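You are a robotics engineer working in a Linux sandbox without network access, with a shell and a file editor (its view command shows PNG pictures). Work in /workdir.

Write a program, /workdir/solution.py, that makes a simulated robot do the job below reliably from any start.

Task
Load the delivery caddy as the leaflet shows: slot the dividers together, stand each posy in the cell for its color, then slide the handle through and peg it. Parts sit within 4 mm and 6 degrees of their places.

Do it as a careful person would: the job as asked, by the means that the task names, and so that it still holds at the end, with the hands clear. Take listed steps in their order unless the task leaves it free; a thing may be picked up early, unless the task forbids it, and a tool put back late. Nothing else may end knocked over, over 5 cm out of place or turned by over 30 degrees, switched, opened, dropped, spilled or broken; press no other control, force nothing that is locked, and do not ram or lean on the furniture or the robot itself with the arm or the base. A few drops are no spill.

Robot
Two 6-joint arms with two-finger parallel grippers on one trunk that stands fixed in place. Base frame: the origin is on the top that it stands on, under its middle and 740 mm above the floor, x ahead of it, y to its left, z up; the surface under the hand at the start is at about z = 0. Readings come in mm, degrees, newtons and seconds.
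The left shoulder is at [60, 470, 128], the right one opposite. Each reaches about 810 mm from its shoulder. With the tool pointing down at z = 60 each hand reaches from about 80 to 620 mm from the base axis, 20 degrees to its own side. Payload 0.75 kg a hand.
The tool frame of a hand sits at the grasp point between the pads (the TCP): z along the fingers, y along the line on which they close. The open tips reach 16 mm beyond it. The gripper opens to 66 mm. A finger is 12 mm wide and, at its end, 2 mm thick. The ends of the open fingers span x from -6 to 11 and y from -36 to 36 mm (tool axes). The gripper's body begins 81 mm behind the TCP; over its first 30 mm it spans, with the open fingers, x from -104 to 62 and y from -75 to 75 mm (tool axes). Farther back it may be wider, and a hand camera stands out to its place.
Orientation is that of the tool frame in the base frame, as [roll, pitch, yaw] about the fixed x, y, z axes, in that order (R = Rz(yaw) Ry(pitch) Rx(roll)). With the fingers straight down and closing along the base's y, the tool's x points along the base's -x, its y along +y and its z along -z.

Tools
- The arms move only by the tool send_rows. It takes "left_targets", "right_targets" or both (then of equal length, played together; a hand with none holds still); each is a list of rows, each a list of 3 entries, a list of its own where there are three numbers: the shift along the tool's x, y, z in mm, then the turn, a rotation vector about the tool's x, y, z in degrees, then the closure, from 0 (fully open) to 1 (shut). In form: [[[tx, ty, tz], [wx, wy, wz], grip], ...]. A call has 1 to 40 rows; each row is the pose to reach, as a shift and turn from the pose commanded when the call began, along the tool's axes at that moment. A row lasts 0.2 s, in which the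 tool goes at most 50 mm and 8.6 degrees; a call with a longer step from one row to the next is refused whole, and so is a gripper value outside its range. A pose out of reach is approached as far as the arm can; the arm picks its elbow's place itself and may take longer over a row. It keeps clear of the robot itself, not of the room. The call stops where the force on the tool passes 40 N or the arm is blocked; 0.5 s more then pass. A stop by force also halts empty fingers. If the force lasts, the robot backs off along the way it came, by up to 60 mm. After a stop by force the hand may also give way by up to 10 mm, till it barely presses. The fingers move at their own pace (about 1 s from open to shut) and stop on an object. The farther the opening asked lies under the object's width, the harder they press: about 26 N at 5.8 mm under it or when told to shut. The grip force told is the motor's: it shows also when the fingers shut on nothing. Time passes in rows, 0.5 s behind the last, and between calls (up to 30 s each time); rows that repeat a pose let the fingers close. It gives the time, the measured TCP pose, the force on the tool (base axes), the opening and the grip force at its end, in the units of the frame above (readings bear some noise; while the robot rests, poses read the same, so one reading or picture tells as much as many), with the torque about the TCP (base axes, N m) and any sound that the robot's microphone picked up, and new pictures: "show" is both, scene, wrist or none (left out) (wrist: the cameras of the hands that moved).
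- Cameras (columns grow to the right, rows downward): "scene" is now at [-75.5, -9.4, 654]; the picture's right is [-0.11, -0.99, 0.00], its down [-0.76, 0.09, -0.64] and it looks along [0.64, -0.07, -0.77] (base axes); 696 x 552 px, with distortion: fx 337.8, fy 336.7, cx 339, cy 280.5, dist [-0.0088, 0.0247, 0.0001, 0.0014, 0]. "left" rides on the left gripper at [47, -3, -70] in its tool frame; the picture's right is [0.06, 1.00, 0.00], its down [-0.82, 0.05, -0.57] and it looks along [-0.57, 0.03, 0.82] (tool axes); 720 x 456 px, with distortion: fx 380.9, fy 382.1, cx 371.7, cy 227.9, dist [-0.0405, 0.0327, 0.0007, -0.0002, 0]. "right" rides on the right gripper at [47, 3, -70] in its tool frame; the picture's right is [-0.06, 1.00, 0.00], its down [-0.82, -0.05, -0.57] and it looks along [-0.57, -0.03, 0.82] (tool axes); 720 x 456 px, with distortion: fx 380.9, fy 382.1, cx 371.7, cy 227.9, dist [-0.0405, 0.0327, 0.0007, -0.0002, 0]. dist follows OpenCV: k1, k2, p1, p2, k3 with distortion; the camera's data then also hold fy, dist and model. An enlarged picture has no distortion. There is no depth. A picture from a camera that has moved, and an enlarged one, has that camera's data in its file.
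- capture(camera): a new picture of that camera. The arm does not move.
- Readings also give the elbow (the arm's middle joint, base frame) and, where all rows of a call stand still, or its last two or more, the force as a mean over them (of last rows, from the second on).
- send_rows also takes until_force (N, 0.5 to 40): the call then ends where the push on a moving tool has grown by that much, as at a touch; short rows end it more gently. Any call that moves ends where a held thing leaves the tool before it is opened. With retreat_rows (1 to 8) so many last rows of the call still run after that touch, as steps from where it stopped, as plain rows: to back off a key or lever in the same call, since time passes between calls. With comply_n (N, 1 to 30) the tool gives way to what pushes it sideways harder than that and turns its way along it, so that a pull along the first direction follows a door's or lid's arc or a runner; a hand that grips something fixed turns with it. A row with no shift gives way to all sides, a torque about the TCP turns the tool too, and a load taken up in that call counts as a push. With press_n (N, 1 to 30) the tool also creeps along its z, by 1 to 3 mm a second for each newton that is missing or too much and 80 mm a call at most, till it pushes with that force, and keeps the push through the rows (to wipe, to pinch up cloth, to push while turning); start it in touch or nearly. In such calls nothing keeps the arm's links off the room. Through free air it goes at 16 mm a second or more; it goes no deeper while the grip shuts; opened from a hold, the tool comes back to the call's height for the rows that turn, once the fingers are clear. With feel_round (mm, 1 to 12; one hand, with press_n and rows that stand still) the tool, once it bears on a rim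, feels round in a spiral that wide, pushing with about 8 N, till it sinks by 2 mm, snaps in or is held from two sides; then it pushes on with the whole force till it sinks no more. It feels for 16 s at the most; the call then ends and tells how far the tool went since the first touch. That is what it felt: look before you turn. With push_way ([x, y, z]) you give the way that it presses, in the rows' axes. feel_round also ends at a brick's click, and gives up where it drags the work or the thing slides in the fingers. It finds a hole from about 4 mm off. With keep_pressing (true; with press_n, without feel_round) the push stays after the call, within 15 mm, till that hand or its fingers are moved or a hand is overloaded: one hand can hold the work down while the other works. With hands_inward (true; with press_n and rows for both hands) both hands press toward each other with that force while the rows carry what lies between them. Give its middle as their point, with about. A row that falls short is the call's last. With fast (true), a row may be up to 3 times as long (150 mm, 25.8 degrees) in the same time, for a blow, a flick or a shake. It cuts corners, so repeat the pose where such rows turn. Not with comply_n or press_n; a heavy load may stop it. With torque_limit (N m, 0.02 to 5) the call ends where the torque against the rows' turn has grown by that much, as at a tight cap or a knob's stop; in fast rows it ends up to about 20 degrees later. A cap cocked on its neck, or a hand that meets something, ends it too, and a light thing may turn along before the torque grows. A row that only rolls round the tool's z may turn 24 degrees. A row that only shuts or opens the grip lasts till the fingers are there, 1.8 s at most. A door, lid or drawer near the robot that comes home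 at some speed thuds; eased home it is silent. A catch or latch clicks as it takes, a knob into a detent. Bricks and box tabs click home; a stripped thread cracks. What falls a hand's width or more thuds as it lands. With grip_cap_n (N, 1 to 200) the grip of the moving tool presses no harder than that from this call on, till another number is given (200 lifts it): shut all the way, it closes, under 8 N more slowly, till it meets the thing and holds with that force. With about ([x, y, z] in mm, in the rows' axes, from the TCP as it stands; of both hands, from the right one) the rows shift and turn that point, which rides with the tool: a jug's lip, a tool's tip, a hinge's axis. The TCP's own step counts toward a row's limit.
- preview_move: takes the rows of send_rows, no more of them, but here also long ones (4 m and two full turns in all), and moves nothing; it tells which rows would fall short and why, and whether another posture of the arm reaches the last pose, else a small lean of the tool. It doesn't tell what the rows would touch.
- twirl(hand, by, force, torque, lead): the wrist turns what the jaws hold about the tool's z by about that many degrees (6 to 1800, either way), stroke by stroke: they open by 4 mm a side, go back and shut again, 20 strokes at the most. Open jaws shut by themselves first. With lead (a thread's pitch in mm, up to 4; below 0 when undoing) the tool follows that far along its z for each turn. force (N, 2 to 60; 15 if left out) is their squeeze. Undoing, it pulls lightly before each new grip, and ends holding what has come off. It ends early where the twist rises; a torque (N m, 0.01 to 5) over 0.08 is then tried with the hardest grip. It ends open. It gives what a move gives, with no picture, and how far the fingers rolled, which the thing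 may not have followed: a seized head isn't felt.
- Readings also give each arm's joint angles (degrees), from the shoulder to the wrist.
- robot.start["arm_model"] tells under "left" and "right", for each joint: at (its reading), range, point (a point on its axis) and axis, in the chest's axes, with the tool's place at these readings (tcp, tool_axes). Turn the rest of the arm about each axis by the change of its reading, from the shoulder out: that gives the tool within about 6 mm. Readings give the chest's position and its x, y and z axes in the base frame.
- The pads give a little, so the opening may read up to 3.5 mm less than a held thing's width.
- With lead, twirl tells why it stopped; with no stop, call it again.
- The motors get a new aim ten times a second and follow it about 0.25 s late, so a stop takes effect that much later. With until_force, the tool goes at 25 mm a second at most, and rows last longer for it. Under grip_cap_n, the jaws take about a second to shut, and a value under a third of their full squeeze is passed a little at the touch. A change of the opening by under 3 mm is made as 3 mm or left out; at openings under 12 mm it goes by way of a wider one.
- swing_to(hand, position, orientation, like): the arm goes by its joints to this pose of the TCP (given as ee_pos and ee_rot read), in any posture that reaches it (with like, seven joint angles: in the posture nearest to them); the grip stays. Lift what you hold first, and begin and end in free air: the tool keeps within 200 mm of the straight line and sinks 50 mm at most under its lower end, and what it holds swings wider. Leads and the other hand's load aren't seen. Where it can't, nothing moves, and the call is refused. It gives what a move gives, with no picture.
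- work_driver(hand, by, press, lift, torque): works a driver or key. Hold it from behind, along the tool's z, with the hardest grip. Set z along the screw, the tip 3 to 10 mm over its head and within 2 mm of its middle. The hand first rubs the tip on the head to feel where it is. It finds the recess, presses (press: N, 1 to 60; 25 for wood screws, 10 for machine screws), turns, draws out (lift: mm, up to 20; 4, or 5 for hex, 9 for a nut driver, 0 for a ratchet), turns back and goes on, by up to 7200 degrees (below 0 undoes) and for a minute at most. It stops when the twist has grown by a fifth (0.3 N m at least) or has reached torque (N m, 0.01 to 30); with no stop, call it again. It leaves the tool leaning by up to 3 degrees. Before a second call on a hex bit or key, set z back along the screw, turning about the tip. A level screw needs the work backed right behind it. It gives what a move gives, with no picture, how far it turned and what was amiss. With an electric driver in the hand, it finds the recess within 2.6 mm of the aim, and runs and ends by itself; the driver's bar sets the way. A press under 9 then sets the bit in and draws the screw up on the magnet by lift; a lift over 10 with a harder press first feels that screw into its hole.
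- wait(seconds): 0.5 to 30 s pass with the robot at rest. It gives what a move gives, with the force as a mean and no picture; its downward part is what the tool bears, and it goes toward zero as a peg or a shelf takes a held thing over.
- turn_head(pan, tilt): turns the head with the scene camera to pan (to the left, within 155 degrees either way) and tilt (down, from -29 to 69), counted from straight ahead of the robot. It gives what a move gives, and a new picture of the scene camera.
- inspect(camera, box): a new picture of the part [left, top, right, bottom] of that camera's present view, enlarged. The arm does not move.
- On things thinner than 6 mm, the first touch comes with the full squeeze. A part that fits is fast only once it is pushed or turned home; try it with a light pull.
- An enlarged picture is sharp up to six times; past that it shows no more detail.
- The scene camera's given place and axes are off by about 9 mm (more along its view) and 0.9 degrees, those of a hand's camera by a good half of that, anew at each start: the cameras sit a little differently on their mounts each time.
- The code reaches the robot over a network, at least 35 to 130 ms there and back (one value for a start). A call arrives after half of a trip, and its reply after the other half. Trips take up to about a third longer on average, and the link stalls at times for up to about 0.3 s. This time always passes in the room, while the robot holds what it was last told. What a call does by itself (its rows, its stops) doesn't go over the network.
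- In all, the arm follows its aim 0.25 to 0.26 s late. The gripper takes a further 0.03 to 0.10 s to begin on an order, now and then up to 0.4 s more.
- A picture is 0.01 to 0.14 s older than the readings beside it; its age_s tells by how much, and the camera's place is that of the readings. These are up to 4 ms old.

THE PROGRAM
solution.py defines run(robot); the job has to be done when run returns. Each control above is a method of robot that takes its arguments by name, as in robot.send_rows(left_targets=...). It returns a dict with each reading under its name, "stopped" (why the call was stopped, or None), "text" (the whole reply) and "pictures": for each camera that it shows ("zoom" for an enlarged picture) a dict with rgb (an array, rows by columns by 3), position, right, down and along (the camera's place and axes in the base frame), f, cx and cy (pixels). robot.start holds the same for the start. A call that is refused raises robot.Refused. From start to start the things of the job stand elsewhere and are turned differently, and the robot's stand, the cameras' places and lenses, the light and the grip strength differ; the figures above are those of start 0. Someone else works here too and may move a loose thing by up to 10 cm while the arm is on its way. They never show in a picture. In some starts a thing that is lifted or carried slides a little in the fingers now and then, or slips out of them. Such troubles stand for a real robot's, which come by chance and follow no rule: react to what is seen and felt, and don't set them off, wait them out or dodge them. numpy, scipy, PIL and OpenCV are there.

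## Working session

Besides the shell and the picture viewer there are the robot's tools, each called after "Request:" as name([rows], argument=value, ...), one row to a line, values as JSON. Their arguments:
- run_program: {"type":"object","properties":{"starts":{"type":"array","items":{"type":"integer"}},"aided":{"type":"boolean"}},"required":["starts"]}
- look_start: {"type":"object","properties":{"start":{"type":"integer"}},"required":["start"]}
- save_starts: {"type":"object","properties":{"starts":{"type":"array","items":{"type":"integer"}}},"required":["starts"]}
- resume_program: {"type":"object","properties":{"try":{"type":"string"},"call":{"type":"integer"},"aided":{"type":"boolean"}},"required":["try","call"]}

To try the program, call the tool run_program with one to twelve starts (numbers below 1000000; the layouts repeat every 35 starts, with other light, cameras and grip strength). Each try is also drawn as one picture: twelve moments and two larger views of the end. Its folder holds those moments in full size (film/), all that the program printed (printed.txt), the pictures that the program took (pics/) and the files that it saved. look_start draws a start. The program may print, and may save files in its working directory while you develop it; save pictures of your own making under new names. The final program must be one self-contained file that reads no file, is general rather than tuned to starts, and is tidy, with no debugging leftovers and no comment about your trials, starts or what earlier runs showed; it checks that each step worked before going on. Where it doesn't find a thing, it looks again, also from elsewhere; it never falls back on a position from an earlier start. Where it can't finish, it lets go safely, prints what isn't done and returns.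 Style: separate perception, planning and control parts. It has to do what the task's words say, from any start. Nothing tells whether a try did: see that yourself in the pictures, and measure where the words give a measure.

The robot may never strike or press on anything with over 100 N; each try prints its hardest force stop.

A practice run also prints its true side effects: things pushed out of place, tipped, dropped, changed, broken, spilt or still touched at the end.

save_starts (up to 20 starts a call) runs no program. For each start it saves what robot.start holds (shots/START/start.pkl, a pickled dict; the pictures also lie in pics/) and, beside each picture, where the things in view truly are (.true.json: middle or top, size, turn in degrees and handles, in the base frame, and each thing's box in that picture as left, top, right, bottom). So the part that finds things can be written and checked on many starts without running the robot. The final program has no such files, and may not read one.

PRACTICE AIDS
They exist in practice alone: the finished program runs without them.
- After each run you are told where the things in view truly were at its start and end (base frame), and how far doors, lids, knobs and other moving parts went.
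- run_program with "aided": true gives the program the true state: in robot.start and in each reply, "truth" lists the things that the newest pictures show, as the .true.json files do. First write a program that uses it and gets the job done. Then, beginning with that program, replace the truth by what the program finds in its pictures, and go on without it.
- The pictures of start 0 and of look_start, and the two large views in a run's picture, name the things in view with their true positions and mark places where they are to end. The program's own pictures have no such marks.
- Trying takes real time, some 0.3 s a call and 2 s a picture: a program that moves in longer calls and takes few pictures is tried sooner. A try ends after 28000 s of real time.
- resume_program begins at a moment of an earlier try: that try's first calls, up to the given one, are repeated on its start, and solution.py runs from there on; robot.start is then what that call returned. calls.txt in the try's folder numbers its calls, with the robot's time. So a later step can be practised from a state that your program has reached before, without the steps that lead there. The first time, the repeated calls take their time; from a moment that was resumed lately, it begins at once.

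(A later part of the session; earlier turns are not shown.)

```bash
cd /workdir/dev && cat src/f_scene.py src/f_find.py src/f_detect.py
```

```text
# ======================================================================================
# Perception: keeping the picture of the scene up to date
# ======================================================================================
class Astray(Setback):
    """A thing is not where it was last seen."""


class Scene:
    """What is known about the things on the table."""

    def __init__(self, rig):
        self.rig, self.caddy, self.clutter, self.levelled = rig, Thing("caddy"), Clutter(), False
        rack = Thing("rack")
        self.kit = [self.caddy, rack, Thing("peg block"), Thing("bar"), Thing("peg"), Thing("peg")]
        self.kit += [Thing("posy", colour=colour) for colour in BACK_ROW + FRONT_ROW]
        self.kit += [Thing(kind, carrier=rack, seat=seat) for kind, seat in PACKING]

    @property
    def things(self):
        return [t for t in self.kit if t.pose is not None]

    def others(self, thing):
        return [t for t in self.things if t is not thing]

    def riders(self, carrier):
        return [t for t in self.kit if t.carrier is carrier]

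    def on_table(self):
        return [t for t in self.things if t.carrier is None and t not in self.rig.held()]

    def spare(self, step):
        return [t for t in self.things if (t.kind, t.colour) == (step.kind, step.colour) and t.carrier is not self.caddy]

    def move(self, thing, pose):
        """Notes a new pose, or None for an unknown one, for the thing and all that sits in it."""
        thing.pose = pose
        for rider in self.riders(thing):
            rider.pose = None if pose is None else pose @ rider.seat

    def loaded_shape(self, thing):
        parts = [(np.eye(4), thing.shape)] + [(rider.seat, rider.shape) for rider in self.riders(thing)]
        if len(parts) == 1:
            return thing.shape
        return Shape(np.vstack([apply(seat, shape.edges) for seat, shape in parts]),
                     [apply(seat, piece) for seat, shape in parts for piece in shape.pieces], thing.shape.blocks, spacing=4.0)

    def level(self, view):
        """Corrects the scene camera's mount so that the caddy stands flat on the table."""
        guesses = Search(view).guesses("caddy", None, np.eye(4), [], 6)
        fit = max((locate([view], self.caddy.shape, pose, (9, 9, 9, 1, 1, 3)) for pose in guesses),
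                  key=lambda f: f.merit, default=Fit(None))
        if fit.good():
            close = self.rig.look("scene", apply(fit.pose, self.caddy.shape.corners))
            fit = locate([close], self.caddy.shape, fit.pose, (6, 6, 6, 1, 1, 1))
        if not fit.good(0.75):
            raise Astray("the caddy is not in sight")
        self.move(self.caddy, flat_pose(*fit.pose[:2, 3], heading(fit.pose[:, 0])))
        self.rig.scene_mount = inv(view.told) @ self.caddy.pose @ inv(fit.pose) @ view.pose
        self.rig.place_view("scene", view)

    def update(self, view, anew=False):
        """Forgets the things that are missing from the view (or anew, all that it shows well),
        and looks in it for all that have no known place."""
        search = Search(view)
        for thing in self.on_table():
            share, match = search.colour_match(thing, self.others(thing))
            if share > (0.3 if self.riders(thing) else 0.7) and (anew or match < 0.25):
                self.move(thing, None)
        for attempt, kind in itertools.product((0, 0, 1), LOOKS):
            lost = [t for t in self.kit if t.kind == kind and t.pose is None and t.carrier is None]
            if lost and attempt < len(LOOKS[kind].rests):
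                colours = list(dict.fromkeys(t.colour for t in lost))
                for found in search.finds(kind, self.loaded_shape(lost[0]), colours, LOOKS[kind].rests[attempt], self.things):
                    thing = next((t for t in lost if t.colour == found.colour and t.pose is None), None)
                    if thing and not any(overlap(found, other) for other in self.things):
                        self.move(thing, found.pose)

    def survey(self):
        """Takes in the whole table; the arms have to be out of the way."""
        view = self.rig.panorama()
        if not self.levelled:
            self.level(view)
        self.update(view, anew=self.levelled)
        self.clutter.carve(view, self.things)
        self.levelled = True

    def glance(self):
        """Checks by their colours that the things in sight are still in their places."""
        search = Search(self.rig.look("scene"))
        for thing in self.on_table():
            share, match = search.colour_match(thing, self.others(thing))
            if share > 0.7 and match < 0.15:
                raise Astray(f"the {thing} has been moved")

    def find(self, views, thing, spread, pivot=None, quality=0.6, scales=(1, 3)):
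        """Fits the thing near where it should be, and if that fails, farther around."""
        fits = []
        for scale in scales:
            fits.append(locate(views, thing.shape, thing.pose, np.multiply(spread, scale), self.others(thing), pivot))
            if fits[-1].good(quality + 0.15):
                break
        fit = max(fits, key=lambda f: f.merit)
        if not fit.good(quality):
            raise Astray(f"the {thing} is not where it was expected")
        self.move(thing, fit.pose)

    def check_before_grasp(self, arm, thing):
        """Measures a thing anew, from the hand that is about to take it."""
        views = [self.rig.look(arm.hand, thing.corners), self.rig.look("scene", thing.corners, 60)]
        self.find(views, thing, (3, 3, 0.6, 0.1, 0.1, 5 if isinstance(thing.shape, TurnedShape) else 1))

    def check_caddy(self, view=None):
        """Measures the caddy anew, and tells how far it has moved."""
        before = self.caddy.corners
        self.find([view or self.rig.look("scene", before)], self.caddy, (2.5, 2.5, 0, 0, 0, 0.8), quality=0.62)
        return norm(self.caddy.corners - before, axis=1).max()

    def caddy_views(self, things):
        """Pictures of the caddy and the things. The caddy is found anew, and each camera set by it."""
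        corners = np.vstack([t.corners for t in [self.caddy] + things])
        views = [self.rig.look(camera, corners) for camera in ("scene",) + HANDS]
        self.check_caddy(views[0])
        for view in views[1:]:
            fit = camera_from_caddy(view, self.caddy, (1, 1, 1, 0.3, 0.3, 0.3), self.others(self.caddy))
            if fit.good(0.6, 80):
                view.pose = fit.pose
        return views

    def check_in_hand(self, arm):
        """Measures anew how the thing sits in the fingers, against the caddy."""
        views = self.caddy_views([arm.held])
        self.find(views, arm.held, (2, 1.5, 2, 1.5, 3, 1), arm.pose @ shift(PAD_X, 0, 9), 0.5, (1, 3, 6))
        arm.hold = inv(arm.pose) @ arm.held.pose

    def check_seat(self, views, thing, step):
        """Measures a thing that was let go in the caddy, and tells whether it sits in its place."""
        try:
            self.find(views, thing, (1.5, 1.5, 1.5, 1, 1, 1), quality=0.5)
        except Astray:
            thing.carrier = thing.pose = None
            return False
        thing.seat = inv(self.caddy.pose) @ thing.pose
        off = inv(step.seat) @ thing.seat
        middle = (thing.shape.low + thing.shape.high) / 2
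        axes = [2] if isinstance(thing.shape, TurnedShape) else [0, 2]
        seated = norm(apply(off, middle) - middle) < 3.0 and np.abs(off[axes, axes]).min() > np.cos(np.radians(5))
        thing.carrier = self.caddy if seated else None
        return seated


def overlap(thing, other):
    inner = np.vstack([points for _, weight, points in LOOKS[thing.kind].marks if weight > 0])
    return other.shape.distance(apply(inv(other.pose) @ thing.pose, inner)).min() < 0


# ======================================================================================
# Perception: finding the parts of the kit by their colours and their edges
# ======================================================================================
TINTS = {"teal": (-0.35, -0.24), "wood": (0.15, 0.18), "card": (0.06, 0.11), "red": (0.64, -0.02),
         "white": (-0.085, -0.095), "pink": (0.52, -0.38), "purple": (0.15, -0.67), "yellow": (0.2, 0.98)}

Looks = namedtuple("Looks", "marks rests yaws spread quality")


def lattice(xs, ys, zs):
    return np.array(list(itertools.product(xs, ys, zs)), float)


def divider_looks(half):
    return Looks([("card", 1, lattice(np.linspace(8 - half, half - 8, 8), [0], (6, 22, 38)))],
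                 [shift(0, 22, 2) @ turn(90 * X)], range(0, 360, 6), (5, 5, 1, 1, 1, 3), 0.68)


# Marks are (colour, weight, points); None stands for the thing's own colour, and points with a
# negative weight lie outside it. Rests are the ways it can lie on the table, the usual one first.
LOOKS = {
    "caddy": Looks([("teal", 1, np.vstack([lattice(range(-120, 121, 30), (-66, 66), (8, 50)), lattice((-131, 131), [0], (60, 100, 130))])),
                    ("teal", -0.5, np.vstack([lattice(range(-120, 121, 40), [-82], [0]), lattice(range(-80, 81, 40), [82], [RIM])]))],
                   [np.eye(4)], range(-180, 0, 4), (6, 6, 0, 0, 0, 3), 0.6),
    "rack": Looks([("wood", 1, lattice(range(-128, 129, 32), (-44, -18, 18, 44), [12])),
                   ("wood", -0.5, np.vstack([lattice(range(-120, 121, 40), (-62, 62), [0]), lattice((-150, 150), (-40, 0, 40), [0])]))],
                  [np.eye(4)], range(0, 360, 4), (7, 7, 1, 0.2, 0.2, 2.5), 0.66),
    "posy": Looks([("white", 0.5, np.vstack([circle(19, 6, 6), circle(17, 36, 6)])), (None, 0.5, circle(11, 107, 8)),
                   ("white", -0.25, circle(38, 10, 12)), (None, -0.25, circle(32, 118, 12))],
                  [np.eye(4), shift(-40, 0, 26) @ turn(90 * Y)], range(0, 360, 10), (4, 4, 1, 0.3, 0.3, 5), 0.66),
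    "bar": Looks([("wood", 1, lattice(range(-160, 161, 16), [0], [0])),
                  ("wood", -0.7, np.vstack([lattice(range(-150, 151, 50), (-28, 28), [0]), lattice((-186, 186), [0], [0])]))],
                 [shift(9 * Z), shift(9 * Z) @ turn(90 * X)], range(0, 180, 2), (6, 6, 1, 0.2, 0.2, 1.5), 0.8),
    "peg block": Looks([("card", 1, lattice(range(-38, 39, 19), (-11, 11), (8, 30))),
                        ("card", -0.6, np.vstack([lattice((-30, 0, 30), (-30, 30), (0, 34)), lattice((-58, 58), [0], (0, 34))]))],
                       [np.eye(4)], range(0, 180, 10), (4, 4, 1, 0.2, 0.2, 5), 0.72),
    "peg": Looks([("red", 1, np.vstack([circle(4.5, 4, 4), circle(4.5, 16, 4), lattice([0], [0], (-4, -10, -16, -21))])),
                  ("red", -0.5, np.vstack([circle(9, -14, 4), lattice([0], [0], (29, -33))]))],
                 [shift(8 * Z) @ turn(90 * Y), shift(20 * Z) @ turn(180 * Y)], range(0, 360, 12), (2.5, 2.5, 1, 1, 1, 7), 0.66),
    "long divider": divider_looks(125), "short divider": divider_looks(61),
}


class Search:
    """Looks for things that rest on the table, in a wide view of it."""

    STEP, PAD = 3.0, 66
    GRID = np.stack(np.meshgrid(np.arange(-90, 760, STEP), np.arange(-620, 720, STEP), [0], indexing="ij"), -1)[:, :, 0]

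    def __init__(self, view):
        self.view, tint = view, tints(view)[..., 1:]
        self.likeness = {name: np.exp(-(norm(tint - np.float32(t), axis=2) / (0.35 * norm(t) + 0.025)) ** 4)
                         for name, t in TINTS.items()}

    def colour_match(self, thing, others):
        """The share of the thing that is in sight, and how well the worst of its colours shows there."""
        shares, matches = [], []
        for colour, weight, points in LOOKS[thing.kind].marks:
            if weight > 0:
                points = apply(thing.pose, points)
                shown = self.view.shows(points, others)
                likeness = self.view.at(self.likeness[colour or thing.colour], self.view.project(points[shown]))
                shares.append(shown.mean())
                matches.append(likeness.sum() / (len(likeness) + 0.5))
        return min(shares), min(matches)

    def guesses(self, kind, colour, rest, known, how_many):
        """The resting poses that match best in colour, in what the known things leave unexplained."""
        looks, view, hidden, layers = LOOKS[kind], self.view, self.view.blind.copy(), {}
        hidden[[0, -1]] = hidden[:, [0, -1]] = 1
        for thing in known:
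            for piece in thing.shape.pieces:
                view.cover(apply(thing.pose, piece), 1, hidden)

        def layer(name, level):
            if (name, level) not in layers:
                seen = view.at(np.where(hidden, 0.3, self.likeness[name]), view.project(self.GRID + level * Z))
                layers[name, level] = np.pad(seen.astype(np.float32), self.PAD)
            return layers[name, level]

        round_here = isinstance(SHAPES[kind], TurnedShape) and abs(rest[2, 2]) > 0.9
        yaws = [0] if round_here else looks.yaws
        scores = np.zeros((len(yaws), *self.GRID.shape[:2]), np.float32)
        for score, yaw in zip(scores, yaws):
            for name, weight, points in looks.marks:
                for i, j, k in np.rint(apply(flat_pose(0, 0, yaw) @ rest, points) / self.STEP).astype(int):
                    seen = layer(name or colour, k * self.STEP)[self.PAD + i:, self.PAD + j:]
                    score += weight / len(points) * seen[:score.shape[0], :score.shape[1]]
        for _ in range(how_many):
            n, i, j = np.unravel_index(scores.argmax(), scores.shape)
            if scores[n, i, j] < 0.38:
                return
            yield shift(self.GRID[i, j]) @ flat_pose(0, 0, yaws[n]) @ rest
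            alike = np.cos(np.radians(np.subtract(yaws, yaws[n]))) > 0.7
            scores[alike, max(0, i - 5):i + 6, max(0, j - 5):j + 6] = 0

    def finds(self, kind, shape, colours, rest, known):
        """Things of the kind that rest in that way and are not known yet, the likeliest first."""
        looks, rated = LOOKS[kind], []
        for colour in colours:
            for pose in self.guesses(kind, colour, rest, known, 40 if colour == "white" else 10):
                fit = locate([self.view], shape, pose, looks.spread, known)
                thing = Thing(kind, fit.pose, colour)
                match = self.colour_match(thing, known)[1]
                if fit.merit > looks.quality and fit.share > 0.4 and match > 0.35:
                    rated.append((fit.merit + 0.3 * match, thing))
        return [thing for _, thing in sorted(rated, key=lambda pair: -pair[0])]


# ======================================================================================
# Perception: the table, and what stands on it
# ======================================================================================
TONES = np.array([[1 / 3, 1 / 3, 1 / 3], [1, -1, 0], [0, 1, -1]], np.float32).T


def tints(view):
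    """Brightness, red over green and green over blue (logarithms) against the bare table's,
    which is taken to change smoothly from place to place."""
    tones = view.log @ TONES
    size = view.size * 640 // view.size[0]
    small = cv2.GaussianBlur(cv2.resize(tones, size, interpolation=cv2.INTER_AREA), (0, 0), 1.0)
    pixels = (np.stack(np.meshgrid(*map(np.arange, size)), -1) + 0.5) * view.size / size - 0.5
    x, y = np.clip((view.on_level(pixels, 0)[:, :2] - (330, 0)) / (400, 700), -1, 1).T
    change = norm(np.hypot(cv2.Sobel(small, -1, 1, 0), cv2.Sobel(small, -1, 0, 1)) / (0.36, 0.09, 0.11), axis=2)
    smooth = (change < 1) & (np.maximum(abs(x), abs(y)) < 1).reshape(change.shape) & (view.at(view.blind, pixels) == 0)
    smooth = cv2.morphologyEx(smooth.astype(np.uint8), cv2.MORPH_OPEN, np.ones((3, 3)))
    _, labels, stats, _ = cv2.connectedComponentsWithStats(smooth, connectivity=4)
    if len(stats) < 2:
        return np.zeros_like(tones)
    terms, sample = np.polynomial.legendre.legvander2d(x, y, (2, 4)), np.flatnonzero(smooth)[::5]
    a, b = terms[sample], small.reshape(-1, 3)[sample]
    weight = 1.0 * (labels.ravel()[sample] == 1 + stats[1:, 4].argmax())
    stiffness = np.diag([0] + [0.001] * 4 + [0.004] * 10)
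    for slack in (2, 1.5, 1, 1, 1):
        table = np.linalg.solve(a.T @ (a * weight[:, None]) + stiffness * weight.sum(), a.T @ (b * weight[:, None]))
        weight = 1 / (1 + (((b - a @ table) / (0.2, 0.03, 0.04) / slack) ** 2).sum(1)) ** 2
    return tones - cv2.resize((terms @ table).reshape(small.shape).astype(np.float32), view.size)


class Clutter:
    """The room that things other than the kit may take up: as much as their outlines allow."""

    LOW, CELLS, STEP = np.array([-100.0, -800.0, 5.0]), (100, 160, 40), 10.0
    TALLEST = 300.0

    def __init__(self):
        self.field = np.full(self.CELLS, self.TALLEST)

    def carve(self, view, things):
        tint = tints(view)
        bare = (norm(tint[..., 1:] / (0.06, 0.08), axis=2) < 1) & (np.abs(tint[..., 0] + 0.2) < 0.45)
        per_mm = view.focal[0] / 750
        known = view.blind.copy()
        for thing in things:
            for piece in thing.shape.pieces:
                view.cover(apply(thing.pose, piece), 6 * per_mm, known)
        strange = (~bare & (known == 0)).astype(np.uint8)
        for operation, width in ((cv2.MORPH_OPEN, 7), (cv2.MORPH_CLOSE, 24)):
            strange = cv2.morphologyEx(strange, operation, np.ones((int(width * per_mm) + 1,) * 2))
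        points = self.LOW + self.STEP * np.moveaxis(np.indices(self.CELLS), 0, -1)
        pixels = view.project(points)
        possible = ((pixels[..., :1, :] > 0) & (pixels[..., :1, :] < view.size)).all(-1)
        possible = possible & (points[..., 0] > 0) & (points[..., 2] < self.TALLEST)
        seen, hidden = (np.cumprod(possible & (view.at(mask, pixels) > 0), axis=2).sum(2).astype(np.uint8)
                        for mask in (strange, strange | known))
        heights = np.minimum(hidden, cv2.dilate(seen, np.ones((3, 11))))
        solid = np.arange(self.CELLS[2]) < heights[..., None]
        solid[-1] = True
        self.field = self.STEP * np.where(solid, 0.5 - distance_transform_edt(solid), distance_transform_edt(~solid) - 0.5)

    def distance(self, points):
        return map_coordinates(self.field, np.moveaxis((points - self.LOW) / self.STEP, -1, 0), order=1, mode="nearest")
```

```bash
cd /workdir/dev && cat src/c_robot.py src/d_vision.py src/e_calib.py
```

```text
# ======================================================================================
# The robot's model
# ======================================================================================
UPPER_ARM, FOREARM, HAND = np.array([59.55, 0.0, 300.0]), 300.0, 199.74
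FULL_OPENING = 66.0
PAD_X = 2.5                     # the middle of the pads along the tool's x


def finger_shape(side):
    """Its frame is the tool's, shifted by half the opening. Sections: z, x from, x to, y from, y to."""
    sections = np.array([(16, -3, 8, 0, 2), (-42, -24, 23.5, 5.5, 26), (-55, -28, 28, 6.3, 27.5), (-72, -22, 22, 6.5, 27.5)])
    corners = [[(x, side * y, z) for x in (x0, x1) for y in (y0, y1)] for z, x0, x1, y0, y1 in sections]
    balls, blocks = [], []
    for z in (15, 11, 6, 0, -8, -17, -27, -38, -49, -60):
        x0, x1, y0, y1 = (np.interp(-z, -sections[:, 0], column) for column in sections.T[1:])
        radius = (y1 - y0) / 2
        balls += [(x, side * (y0 + radius), z, radius) for x in np.linspace(x0 + 0.7 * radius, x1 - 0.7 * radius, 3)]
        blocks.append(block(x0, x1, side * y0, side * y1, z - 11, z + 1))
    return Shape([], [np.array(a + b) for a, b in zip(corners, corners[1:])], blocks, balls)


def hand_shape():
    rail, camera, housing = (-23, 27, -75, 75, -104, -73), (20, 62, -11, 11, -94, -70), (-106, -56, -22, 22, -135, -90)
    neck, wrist = (-58, 20, -19, 19, -135, -100), (-28, 28, -28, 28, -215, -135)
    bracket = (-39, -20, -19, 19, -104, -79)
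    balls = (fill(rail, 12, 26) + fill(camera, 12, 20) + fill(housing, 15, 22) + fill(bracket, 13, 20)
             + fill(neck, 22, 36) + fill(wrist, 33, 30))
    return boxy_shape([rail, camera, housing, neck, wrist, bracket], balls)


FINGERS = {side: finger_shape(side) for side in (1, -1)}
HAND_BODY = hand_shape()
FOREARM_BODY = boxy_shape([(-26, 26, -50, 50, -25, 70), (-22, 22, -22, 22, 0, 230), (-30, 30, -32, 32, 200, 320)],
                          fill((0, 0, 0, 0, 60, 330), 38, 45))
UPPER_ARM_BODY = boxy_shape([(-22, 22, -50, 50, -25, 80), (-16, 16, -24, 24, 0, 300), (-22, 80, -48, 48, 250, 325)])
ARM_FOOT = Shape([], [np.vstack([circle(r, z, 16) for z in (0, top)]) for r, top in ((122, 14), (82, 90))],
                 [drum(118, 0, 14), drum(80, 0, 90), drum(60, 0, 260)])
CAMERA_POLE = Shape([], [np.vstack([circle(56, 0), circle(56, 12)]), cuboid(-150, 34, -32, 32, 0, 60)],
                    [drum(54, 0, 12), block(-60, 34, -32, 32, 0, 60), block(-200, 22, -24, 24, 0, 700)])


def rotations(axis, degrees):
    c, s = np.cos(np.radians(degrees)), np.sin(np.radians(degrees))
    i, j = (axis + 1) % 3, (axis + 2) % 3
    r = np.zeros(np.shape(degrees) + (4, 4)) + np.eye(4)
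    r[..., i, i], r[..., j, j], r[..., i, j], r[..., j, i] = c, c, -s, s
    return r


def pointing(yaw=0.0, lean=0.0):
    """Fingers down with the hand's camera looking toward yaw; a lean swings the tips that way."""
    return rotations(2, yaw) @ rotations(1, -np.asarray(lean)) @ np.diag([-1.0, 1, -1, 1])


def hand_parts(tool, opening):
    fingers = [Thing("finger", tool @ shift(0, side * opening / 2, 0), shape=FINGERS[side]) for side in FINGERS]
    return fingers + [Thing("hand", tool, shape=HAND_BODY)]


class ArmModel:
    """Kinematics of one arm, with what its camera has shown about the errors of the readings.
    Joint angles and poses may come singly or in arrays."""

    SPREAD = np.array([1, 0.5, 0.5, 2.5, 2.5, 1.5, 3, 3, 6, 1, 1, 1, 15, 15, 6, 0.6, 0.6, 1.2])

    def __init__(self, hand, camera_in_tool):
        self.side = 1 if hand == "left" else -1
        self.shoulder = np.array([60.0, 470.0 * self.side, 128.0])
        self.parked = shift(self.shoulder + (150, 0, 180)) @ pointing()
        self.nominal_camera = camera_in_tool
        self.set_errors(np.zeros(18))

    def set_errors(self, errors):
        """Six joint offsets, then the twists of the camera's mount and of the arm's base."""
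        self.errors = errors
        self.camera = self.nominal_camera @ twist(errors[6:12])
        self.base = shift(300, 0, 0) @ twist(errors[12:]) @ shift(-300, 0, 0)

    def chain(self, q):
        """Poses of the upper arm, the forearm and the tool as the robot itself reckons them."""
        q = np.moveaxis(np.asarray(q, float), -1, 0)
        upper = shift(self.shoulder) @ rotations(2, -self.side * q[0]) @ rotations(1, q[1])
        fore = upper @ shift(UPPER_ARM) @ rotations(1, q[2])
        wrist = rotations(2, -self.side * q[3]) @ rotations(1, q[4]) @ rotations(2, -self.side * q[5])
        return upper, fore, fore @ shift(FOREARM * Z) @ wrist @ shift(HAND * Z)

    def solve(self, tool):
        """Joint angles for tool poses as the robot reckons them; NaN where out of reach."""
        w = tool[..., :3, 3] - tool[..., :3, 2] * HAND - self.shoulder
        upper, crank = norm(UPPER_ARM), np.arctan2(UPPER_ARM[0], UPPER_ARM[2])
        cosine = ((w ** 2).sum(-1) - upper ** 2 - FOREARM ** 2) / (2 * upper * FOREARM)
        bend = np.where(np.abs(cosine) <= 1, np.arccos(np.clip(cosine, -1, 1)), np.nan)
        waist = np.degrees(np.arctan2(w[..., 1], w[..., 0]))
        lift = np.degrees(np.arctan2(norm(w[..., :2], axis=-1), w[..., 2]) - crank
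                          - np.arctan2(FOREARM * np.sin(bend), upper + FOREARM * cosine))
        bend = np.degrees(bend + crank)
        m = np.swapaxes(rotations(2, waist) @ rotations(1, lift + bend), -1, -2) @ tool
        roll, spin = np.arctan2(m[..., 1, 2], m[..., 0, 2]), np.arctan2(m[..., 2, 1], -m[..., 2, 0])
        pitch = np.arccos(np.clip(m[..., 2, 2], -1, 1))
        return np.stack([-self.side * waist, lift, bend, *np.degrees([-self.side * roll, pitch, -self.side * spin])], -1)

    def tool(self, q):
        """Where the tool truly is at these joint readings."""
        return self.base @ self.chain(q + self.errors[:6])[2]

    def joints(self, pose):
        """The joint readings at which the tool truly is at the pose."""
        return self.solve(inv(self.base) @ pose) - self.errors[:6]

    def joints_of_picture(self, told_camera):
        return self.solve(told_camera @ inv(self.nominal_camera))

    def parts(self, q, opening):
        """Fingers, hand, forearm and upper arm, each as a thing."""
        upper, fore, tool = (self.base @ link for link in self.chain(q + self.errors[:6]))
        return hand_parts(tool, opening) + [Thing("forearm", fore, shape=FOREARM_BODY),
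                                            Thing("upper arm", upper, shape=UPPER_ARM_BODY)]

    def foot(self):
        return Thing("foot", self.base @ shift(self.shoulder * [1, 1, 0]), shape=ARM_FOOT)

    def friction(self, q):
        """Middle and half width of the band of (command - reading) in which each joint rests."""
        _, fore, tool = self.chain(q)
        out = rotations(2, -self.side * np.asarray(q)[..., 0])[..., :3, 0]
        masses = fore[..., :3, 3], (tool @ [0, 0, -HAND, 1])[..., :3], (tool @ [0, 0, 95 - HAND, 1])[..., :3]
        e, w, g = (((p - self.shoulder) * out).sum(-1) / 100 for p in masses)
        shoulder_load, elbow_load = 0.87 * e + 0.48 * w + 0.74 * g, 0.48 * (w - e) + 0.74 * (g - e)
        middle, half = np.zeros(np.shape(q)), np.ones(np.shape(q)) * [0.17, 0.48, 0.17, 0.16, 0.21, 0.12]
        middle[..., 1], middle[..., 2] = -0.2 - 0.16 * shoulder_load, -0.125 * elbow_load
        half[..., 1] += 0.097 * np.abs(shoulder_load)
        half[..., 2] += 0.092 * np.abs(elbow_load)
        return middle, half


# ======================================================================================
# Perception: pictures, and fitting a shape's edges to them
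# ======================================================================================
def told_pose(picture):
    u, _, vt = np.linalg.svd(np.array([picture["right"], picture["down"], picture["along"]]).T)
    pose = shift(picture["position"])
    pose[:3, :3] = u @ vt
    return pose


class View:
    """A picture with its lens and the true pose of its camera."""

    DIRECTIONS = 8

    def __init__(self, picture, pose):
        self.rgb, self.pose, self.told = np.asarray(picture["rgb"]), pose, told_pose(picture)
        self.size = np.array(self.rgb.shape[1::-1])
        self.focal = np.array([picture["f"], picture.get("fy", picture["f"])])
        self.centre = np.array([picture["cx"], picture["cy"]]) - 0.5
        self.dist = np.array(picture.get("dist", np.zeros(5)), float)
        self.log = cv2.GaussianBlur(np.log(self.rgb.astype(np.float32) + 12), (0, 0), 0.8)
        self.blind = np.zeros(self.rgb.shape[:2], np.uint8)
        self._distances = None

    @property
    def eye(self):
        return self.pose[:3, 3]

    def depth(self, points):
        return (points - self.eye) @ self.pose[:3, 2]

    def project(self, points):
        local = (np.asarray(points, float) - self.eye) @ self.pose[:3, :3]
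        x, y = np.moveaxis(local[..., :2] / np.maximum(local[..., 2:], 2), -1, 0)
        r = np.minimum(x * x + y * y, 3)
        k1, k2, p1, p2, k3 = self.dist
        gain = 1 + r * (k1 + r * (k2 + r * k3)) + 2 * p1 * np.clip(y, -2, 2) + 2 * p2 * np.clip(x, -2, 2)
        return np.stack([x * gain + p2 * r, y * gain + p1 * r], -1) * self.focal + self.centre

    def rays(self, pixels):
        seen = (np.asarray(pixels, float).reshape(-1, 1, 2) - self.centre) / self.focal
        straight = cv2.undistortPoints(seen, np.eye(3), self.dist)[:, 0]
        return unit(np.c_[straight, np.ones(len(straight))]) @ self.pose[:3, :3].T

    def on_level(self, pixels, z):
        rays = self.rays(pixels)
        return self.eye + rays * ((z - self.eye[2]) / np.minimum(rays[:, 2:], -1e-3))

    def at(self, image, pixels):
        u, v = np.moveaxis(np.clip(np.rint(pixels), 0, self.size - 1).astype(int), -1, 0)
        return image[v, u]

    def shows(self, points, others=()):
        """Which points are in the picture, and hidden neither by the robot nor by other things."""
        pixels = self.project(points)
        shown = (self.depth(points) > 15) & ((pixels > 3) & (pixels < self.size - 4)).all(-1)
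        shown &= self.at(self.blind, pixels) == 0
        for other in others:
            corners = other.corners
            near = shown.copy()
            if self.depth(corners).min() > 15:
                box = self.project(corners)
                near &= ((pixels > box.min(0) - 15) & (pixels < box.max(0) + 15)).all(-1)
            if near.any():
                back = inv(other.pose)
                shown[near] = ~other.shape.hides(apply(back, points[near]), apply(back, self.eye), grown=0.4)
        return shown

    def cover(self, corners, rim, mask):
        """Marks in the mask what a convex piece hides, and a rim of pixels round it."""
        depth = self.depth(corners) - 12
        ahead = depth > 0
        if ahead.any():
            cuts = [a + (b - a) * da / (da - db) for a, da in zip(corners[ahead], depth[ahead])
                    for b, db in zip(corners[~ahead], depth[~ahead])]
            corners = np.vstack([corners[ahead]] + cuts)
            hull = cv2.convexHull(np.clip(self.project(corners), -9000, 9000).astype(np.int32))
            cv2.fillConvexPoly(mask, hull, 1)
            cv2.polylines(mask, [hull], True, 1, max(1, int(2 * rim)))

    def edge_distances(self):
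        """For each direction, how far every pixel is from an edge that faces about that way."""
        if self._distances is None:
            smooth = cv2.GaussianBlur(self.log, (0, 0), 0.8)
            gx, gy = cv2.Sobel(smooth, -1, 1, 0), cv2.Sobel(smooth, -1, 0, 1)
            edges = cv2.Canny((gx * 125).astype(np.int16), (gy * 125).astype(np.int16), 14, 26, L2gradient=True) > 0
            doubled = np.arctan2(2 * (gx * gy).sum(2), (gx * gx - gy * gy).sum(2))
            self._distances = np.array([
                cv2.distanceTransform((~(edges & (np.cos(doubled - a) > 0.75))).astype(np.uint8), cv2.DIST_L2, 3)
                for a in np.arange(self.DIRECTIONS, dtype=np.float32) * 2 * np.pi / self.DIRECTIONS])
        return self._distances

    def edge_support(self, pixels, normals, tolerance):
        """From 0 to 1: how near each pixel is to an edge with that normal."""
        direction = np.rint(np.arctan2(normals[..., 1], normals[..., 0]) / np.pi * self.DIRECTIONS).astype(int)
        u, v = np.moveaxis(np.clip(np.rint(pixels), 0, self.size - 1).astype(int), -1, 0)
        return np.maximum(0, 1 - np.minimum(self.edge_distances()[direction % self.DIRECTIONS, v, u], 999) / tolerance)

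    def nearest_edges(self, pixels, normals, span):
        """Offset along each normal to the likeliest edge within the span, and that edge's weight."""
        steps = np.arange(-span - 2, span + 3)
        profile = 0
        for aside in (-1.5, 0, 1.5):
            xy = ((pixels + aside * normals[:, ::-1] * [-1, 1])[:, None] + steps[:, None] * normals[:, None])
            profile = profile + cv2.remap(self.log, xy.astype(np.float32), None, cv2.INTER_LINEAR,
                                          borderMode=cv2.BORDER_REPLICATE) / 3
        slope = norm(profile[:, 2:] - profile[:, :-2], axis=2) / 2
        mid, steps = slope[:, 1:-1], steps[2:-2]
        peaks = (mid >= slope[:, :-2]) & (mid >= slope[:, 2:]) & (mid > 0.022)
        score = peaks * np.minimum(mid, 0.12) * np.exp(-0.5 * (steps / (0.6 * span)) ** 2)
        i, j = np.arange(len(score)), score.argmax(1)
        a, b, c = slope[i, j], slope[i, j + 1], slope[i, j + 2]
        offset = steps[j] + np.clip(0.5 * (a - c) / np.minimum(a - 2 * b + c, -1e-9), -1, 1)
        return offset, (score[i, j] > 0) * np.minimum(b / 0.08, 1)


class Outline:
    """The edge points of a shape that a view shows, and how they move with a twist about a pivot."""

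    def __init__(self, view, shape, pose, pivot, others):
        eye = apply(inv(pose), view.eye)
        points, tangents = shape.edges_from(eye)
        facing = ~shape.hides(points, eye)
        points, tangents = apply(pose, points[facing]), tangents[facing] @ pose[:3, :3].T
        shown = view.shows(points, others)
        self.view, self.share = view, shown.mean() if len(shown) else 0.0
        self.points, tangents = points[shown], tangents[shown]
        self.pixels = view.project(self.points)
        self.normals = unit(view.project(self.points + 0.1 * tangents) - self.pixels)[:, ::-1] * [-1, 1]
        axes, arms = pivot[:3, :3].T, self.points - pivot[:3, 3]
        motions = list(axes) + [np.radians(np.cross(axis, arms)) for axis in axes]
        self.motion = np.stack([view.project(self.points + 0.01 * m) - self.pixels for m in motions], -1) / 0.01


class Fit:
    """A pose found in pictures: the share of shown edge points that lie on edges, their number,
    the share of the outline in sight, and the information on a twist about the pivot."""

    def __init__(self, pose, quality=0.0, count=0, share=0.0, information=None):
        self.pose, self.quality, self.count, self.share, self.information = pose, quality, count, share, information

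    @property
    def merit(self):
        return self.quality * self.count / (self.count + 10)

    def good(self, quality=0.6, count=30):
        return self.quality >= quality and self.count >= count


def likely_twists(outlines, spread, how_many=3):
    """A coarse-to-fine random search for the twists that bring the outlines onto edges."""
    random = np.random.default_rng(0)
    picks = [(o, slice(None, None, max(1, len(o.pixels) * len(outlines) // 220))) for o in outlines]
    motion = np.vstack([o.motion[pick] for o, pick in picks])
    effect = np.einsum("nij,nik->jk", motion, motion) / len(motion)
    step = 1.3 * np.sqrt(np.diag(effect) @ spread ** 2)
    best = np.zeros((1, 6))
    for level in itertools.count():
        scatter = np.linalg.cholesky(inv(np.diag((1.3 * spread) ** -2.0) + (level > 0) * 2 * effect / step ** 2))
        tried = np.vstack([best, best[random.integers(len(best), size=1200)] + random.normal(size=(1200, 6)) @ scatter.T])
        tolerance = max(2.5, 0.6 * step)
        score = sum(o.view.edge_support(o.pixels[pick] + np.tensordot(tried, o.motion[pick], (1, 2)),
                                        o.normals[pick], tolerance).sum(1) for o, pick in picks) / len(motion)
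        tried = tried[np.argsort(0.004 * ((tried / spread) ** 2).sum(1) - score)[:200]]
        best = []
        while len(tried) and len(best) < 6:
            best.append(tried[0])
            apart = tried - tried[0]
            tried = tried[((apart @ effect) * apart).sum(1) > max(3.0, 0.3 * step) ** 2]
        best = np.array(best)
        if step < 3.5:
            return best[:how_many]
        step *= 0.55


def refine(views, shape, pose, spread, pivot, others, offset, spans=(5, 4, 3, 2)):
    """Robust Gauss-Newton steps from the pose twisted by the offset."""
    carried, prior = inv(pivot) @ pose, np.diag(spread ** -2.0)
    for span in spans:
        moved = pivot @ twist(offset)
        outlines = [o for o in (Outline(v, shape, moved @ carried, moved, others) for v in views) if len(o.pixels)]
        if not outlines:
            return Fit(pose)
        found = [o.view.nearest_edges(o.pixels, o.normals, span) for o in outlines]
        gap, strength = (np.concatenate(part) for part in zip(*found))
        slopes = np.vstack([np.einsum("ni,nij->nj", o.normals, o.motion) for o in outlines])
        change = np.zeros(6)
        for _ in range(5):
            weight = 0.3 * strength / (1 + ((gap - slopes @ change) / (0.35 * span)) ** 2) ** 2
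            information = slopes.T @ (slopes * weight[:, None])
            change = np.linalg.solve(information + prior, slopes.T @ (weight * gap) - prior @ offset)
        offset = twist_of(twist(offset) @ twist(change))
    on_edge = (strength > 0) & (np.abs(gap - slopes @ change) < 1.3)
    return Fit(pivot @ twist(offset) @ carried, on_edge.mean(), int(on_edge.sum()),
               max(o.share for o in outlines), information + prior)


def locate(views, shape, pose, spread, others=(), pivot=None):
    """Finds the shape near the pose. The spread is that of a twist about the pivot, which unless
    given has the world's axes and lies at the shape's origin."""
    spread = np.maximum(np.array(spread, float), 1e-3)
    pivot = shift(pose[:3, 3]) if pivot is None else pivot
    outlines = [o for o in (Outline(v, shape, pose, pivot, others) for v in views) if len(o.pixels) > 8]
    if not outlines:
        return Fit(pose)
    fits = [refine(views, shape, pose, spread, pivot, others, t) for t in likely_twists(outlines, spread)]

    def rating(fit):
        away = twist_of(inv(pivot) @ fit.pose @ inv(pose) @ pivot) / spread
        return fit.merit - 0.004 * away @ away
    return max(fits, key=rating)


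# ======================================================================================
# Perception: where the cameras and the hands truly are
# ======================================================================================
def camera_from_caddy(view, caddy, spread, others=()):
    """Finds the view's camera from the caddy; the fit's pose is that of the camera."""
    fit = locate([view], caddy.shape, caddy.pose, spread, others, pivot=view.pose)
    fit.pose = caddy.pose @ inv(fit.pose) @ view.pose
    return fit


class Calibration:
    """Collects true poses of a hand's camera and solves for the errors of the arm's readings."""

    MODEL_NOISE = np.array([0.25, 0.25, 0.3, 0.05, 0.05, 0.05])

    def __init__(self, model):
        self.model, self.sightings = model, []
        self.model.set_errors(np.zeros(len(ArmModel.SPREAD)))
        self.covariance = np.diag(ArmModel.SPREAD ** 2)

    def add(self, view, fit):
        whitener = np.linalg.cholesky(inv(inv(fit.information) + np.diag(self.MODEL_NOISE ** 2))).T
        self.sightings.append((self.model.joints_of_picture(view.told), fit.pose, whitener))
        solution = least_squares(self.residuals, self.model.errors, x_scale=ArmModel.SPREAD)
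        self.model.set_errors(solution.x)
        self.covariance = inv(solution.jac.T @ solution.jac)

    def misfits(self):
        joints, seen, whiteners = (np.array(column) for column in zip(*self.sightings))
        return np.einsum("nij,nj->ni", whiteners, twist_of(inv(seen) @ self.model.tool(joints) @ self.model.camera))

    def residuals(self, errors):
        self.model.set_errors(errors)
        misfits = self.misfits()
        return np.r_[errors / ArmModel.SPREAD, (misfits / (1 + (misfits ** 2).sum(1, keepdims=True) / 25) ** 0.35).ravel()]

    def doubt(self, q):
        """The spread of the camera's twist that is still to be expected at these joint readings."""
        errors = self.model.errors
        back, variance = inv(self.model.tool(q) @ self.model.camera), 0
        for change in np.linalg.cholesky(self.covariance).T:
            self.model.set_errors(errors + change)
            variance = variance + twist_of(back @ self.model.tool(q) @ self.model.camera) ** 2
        self.model.set_errors(errors)
        return np.sqrt(variance)
```

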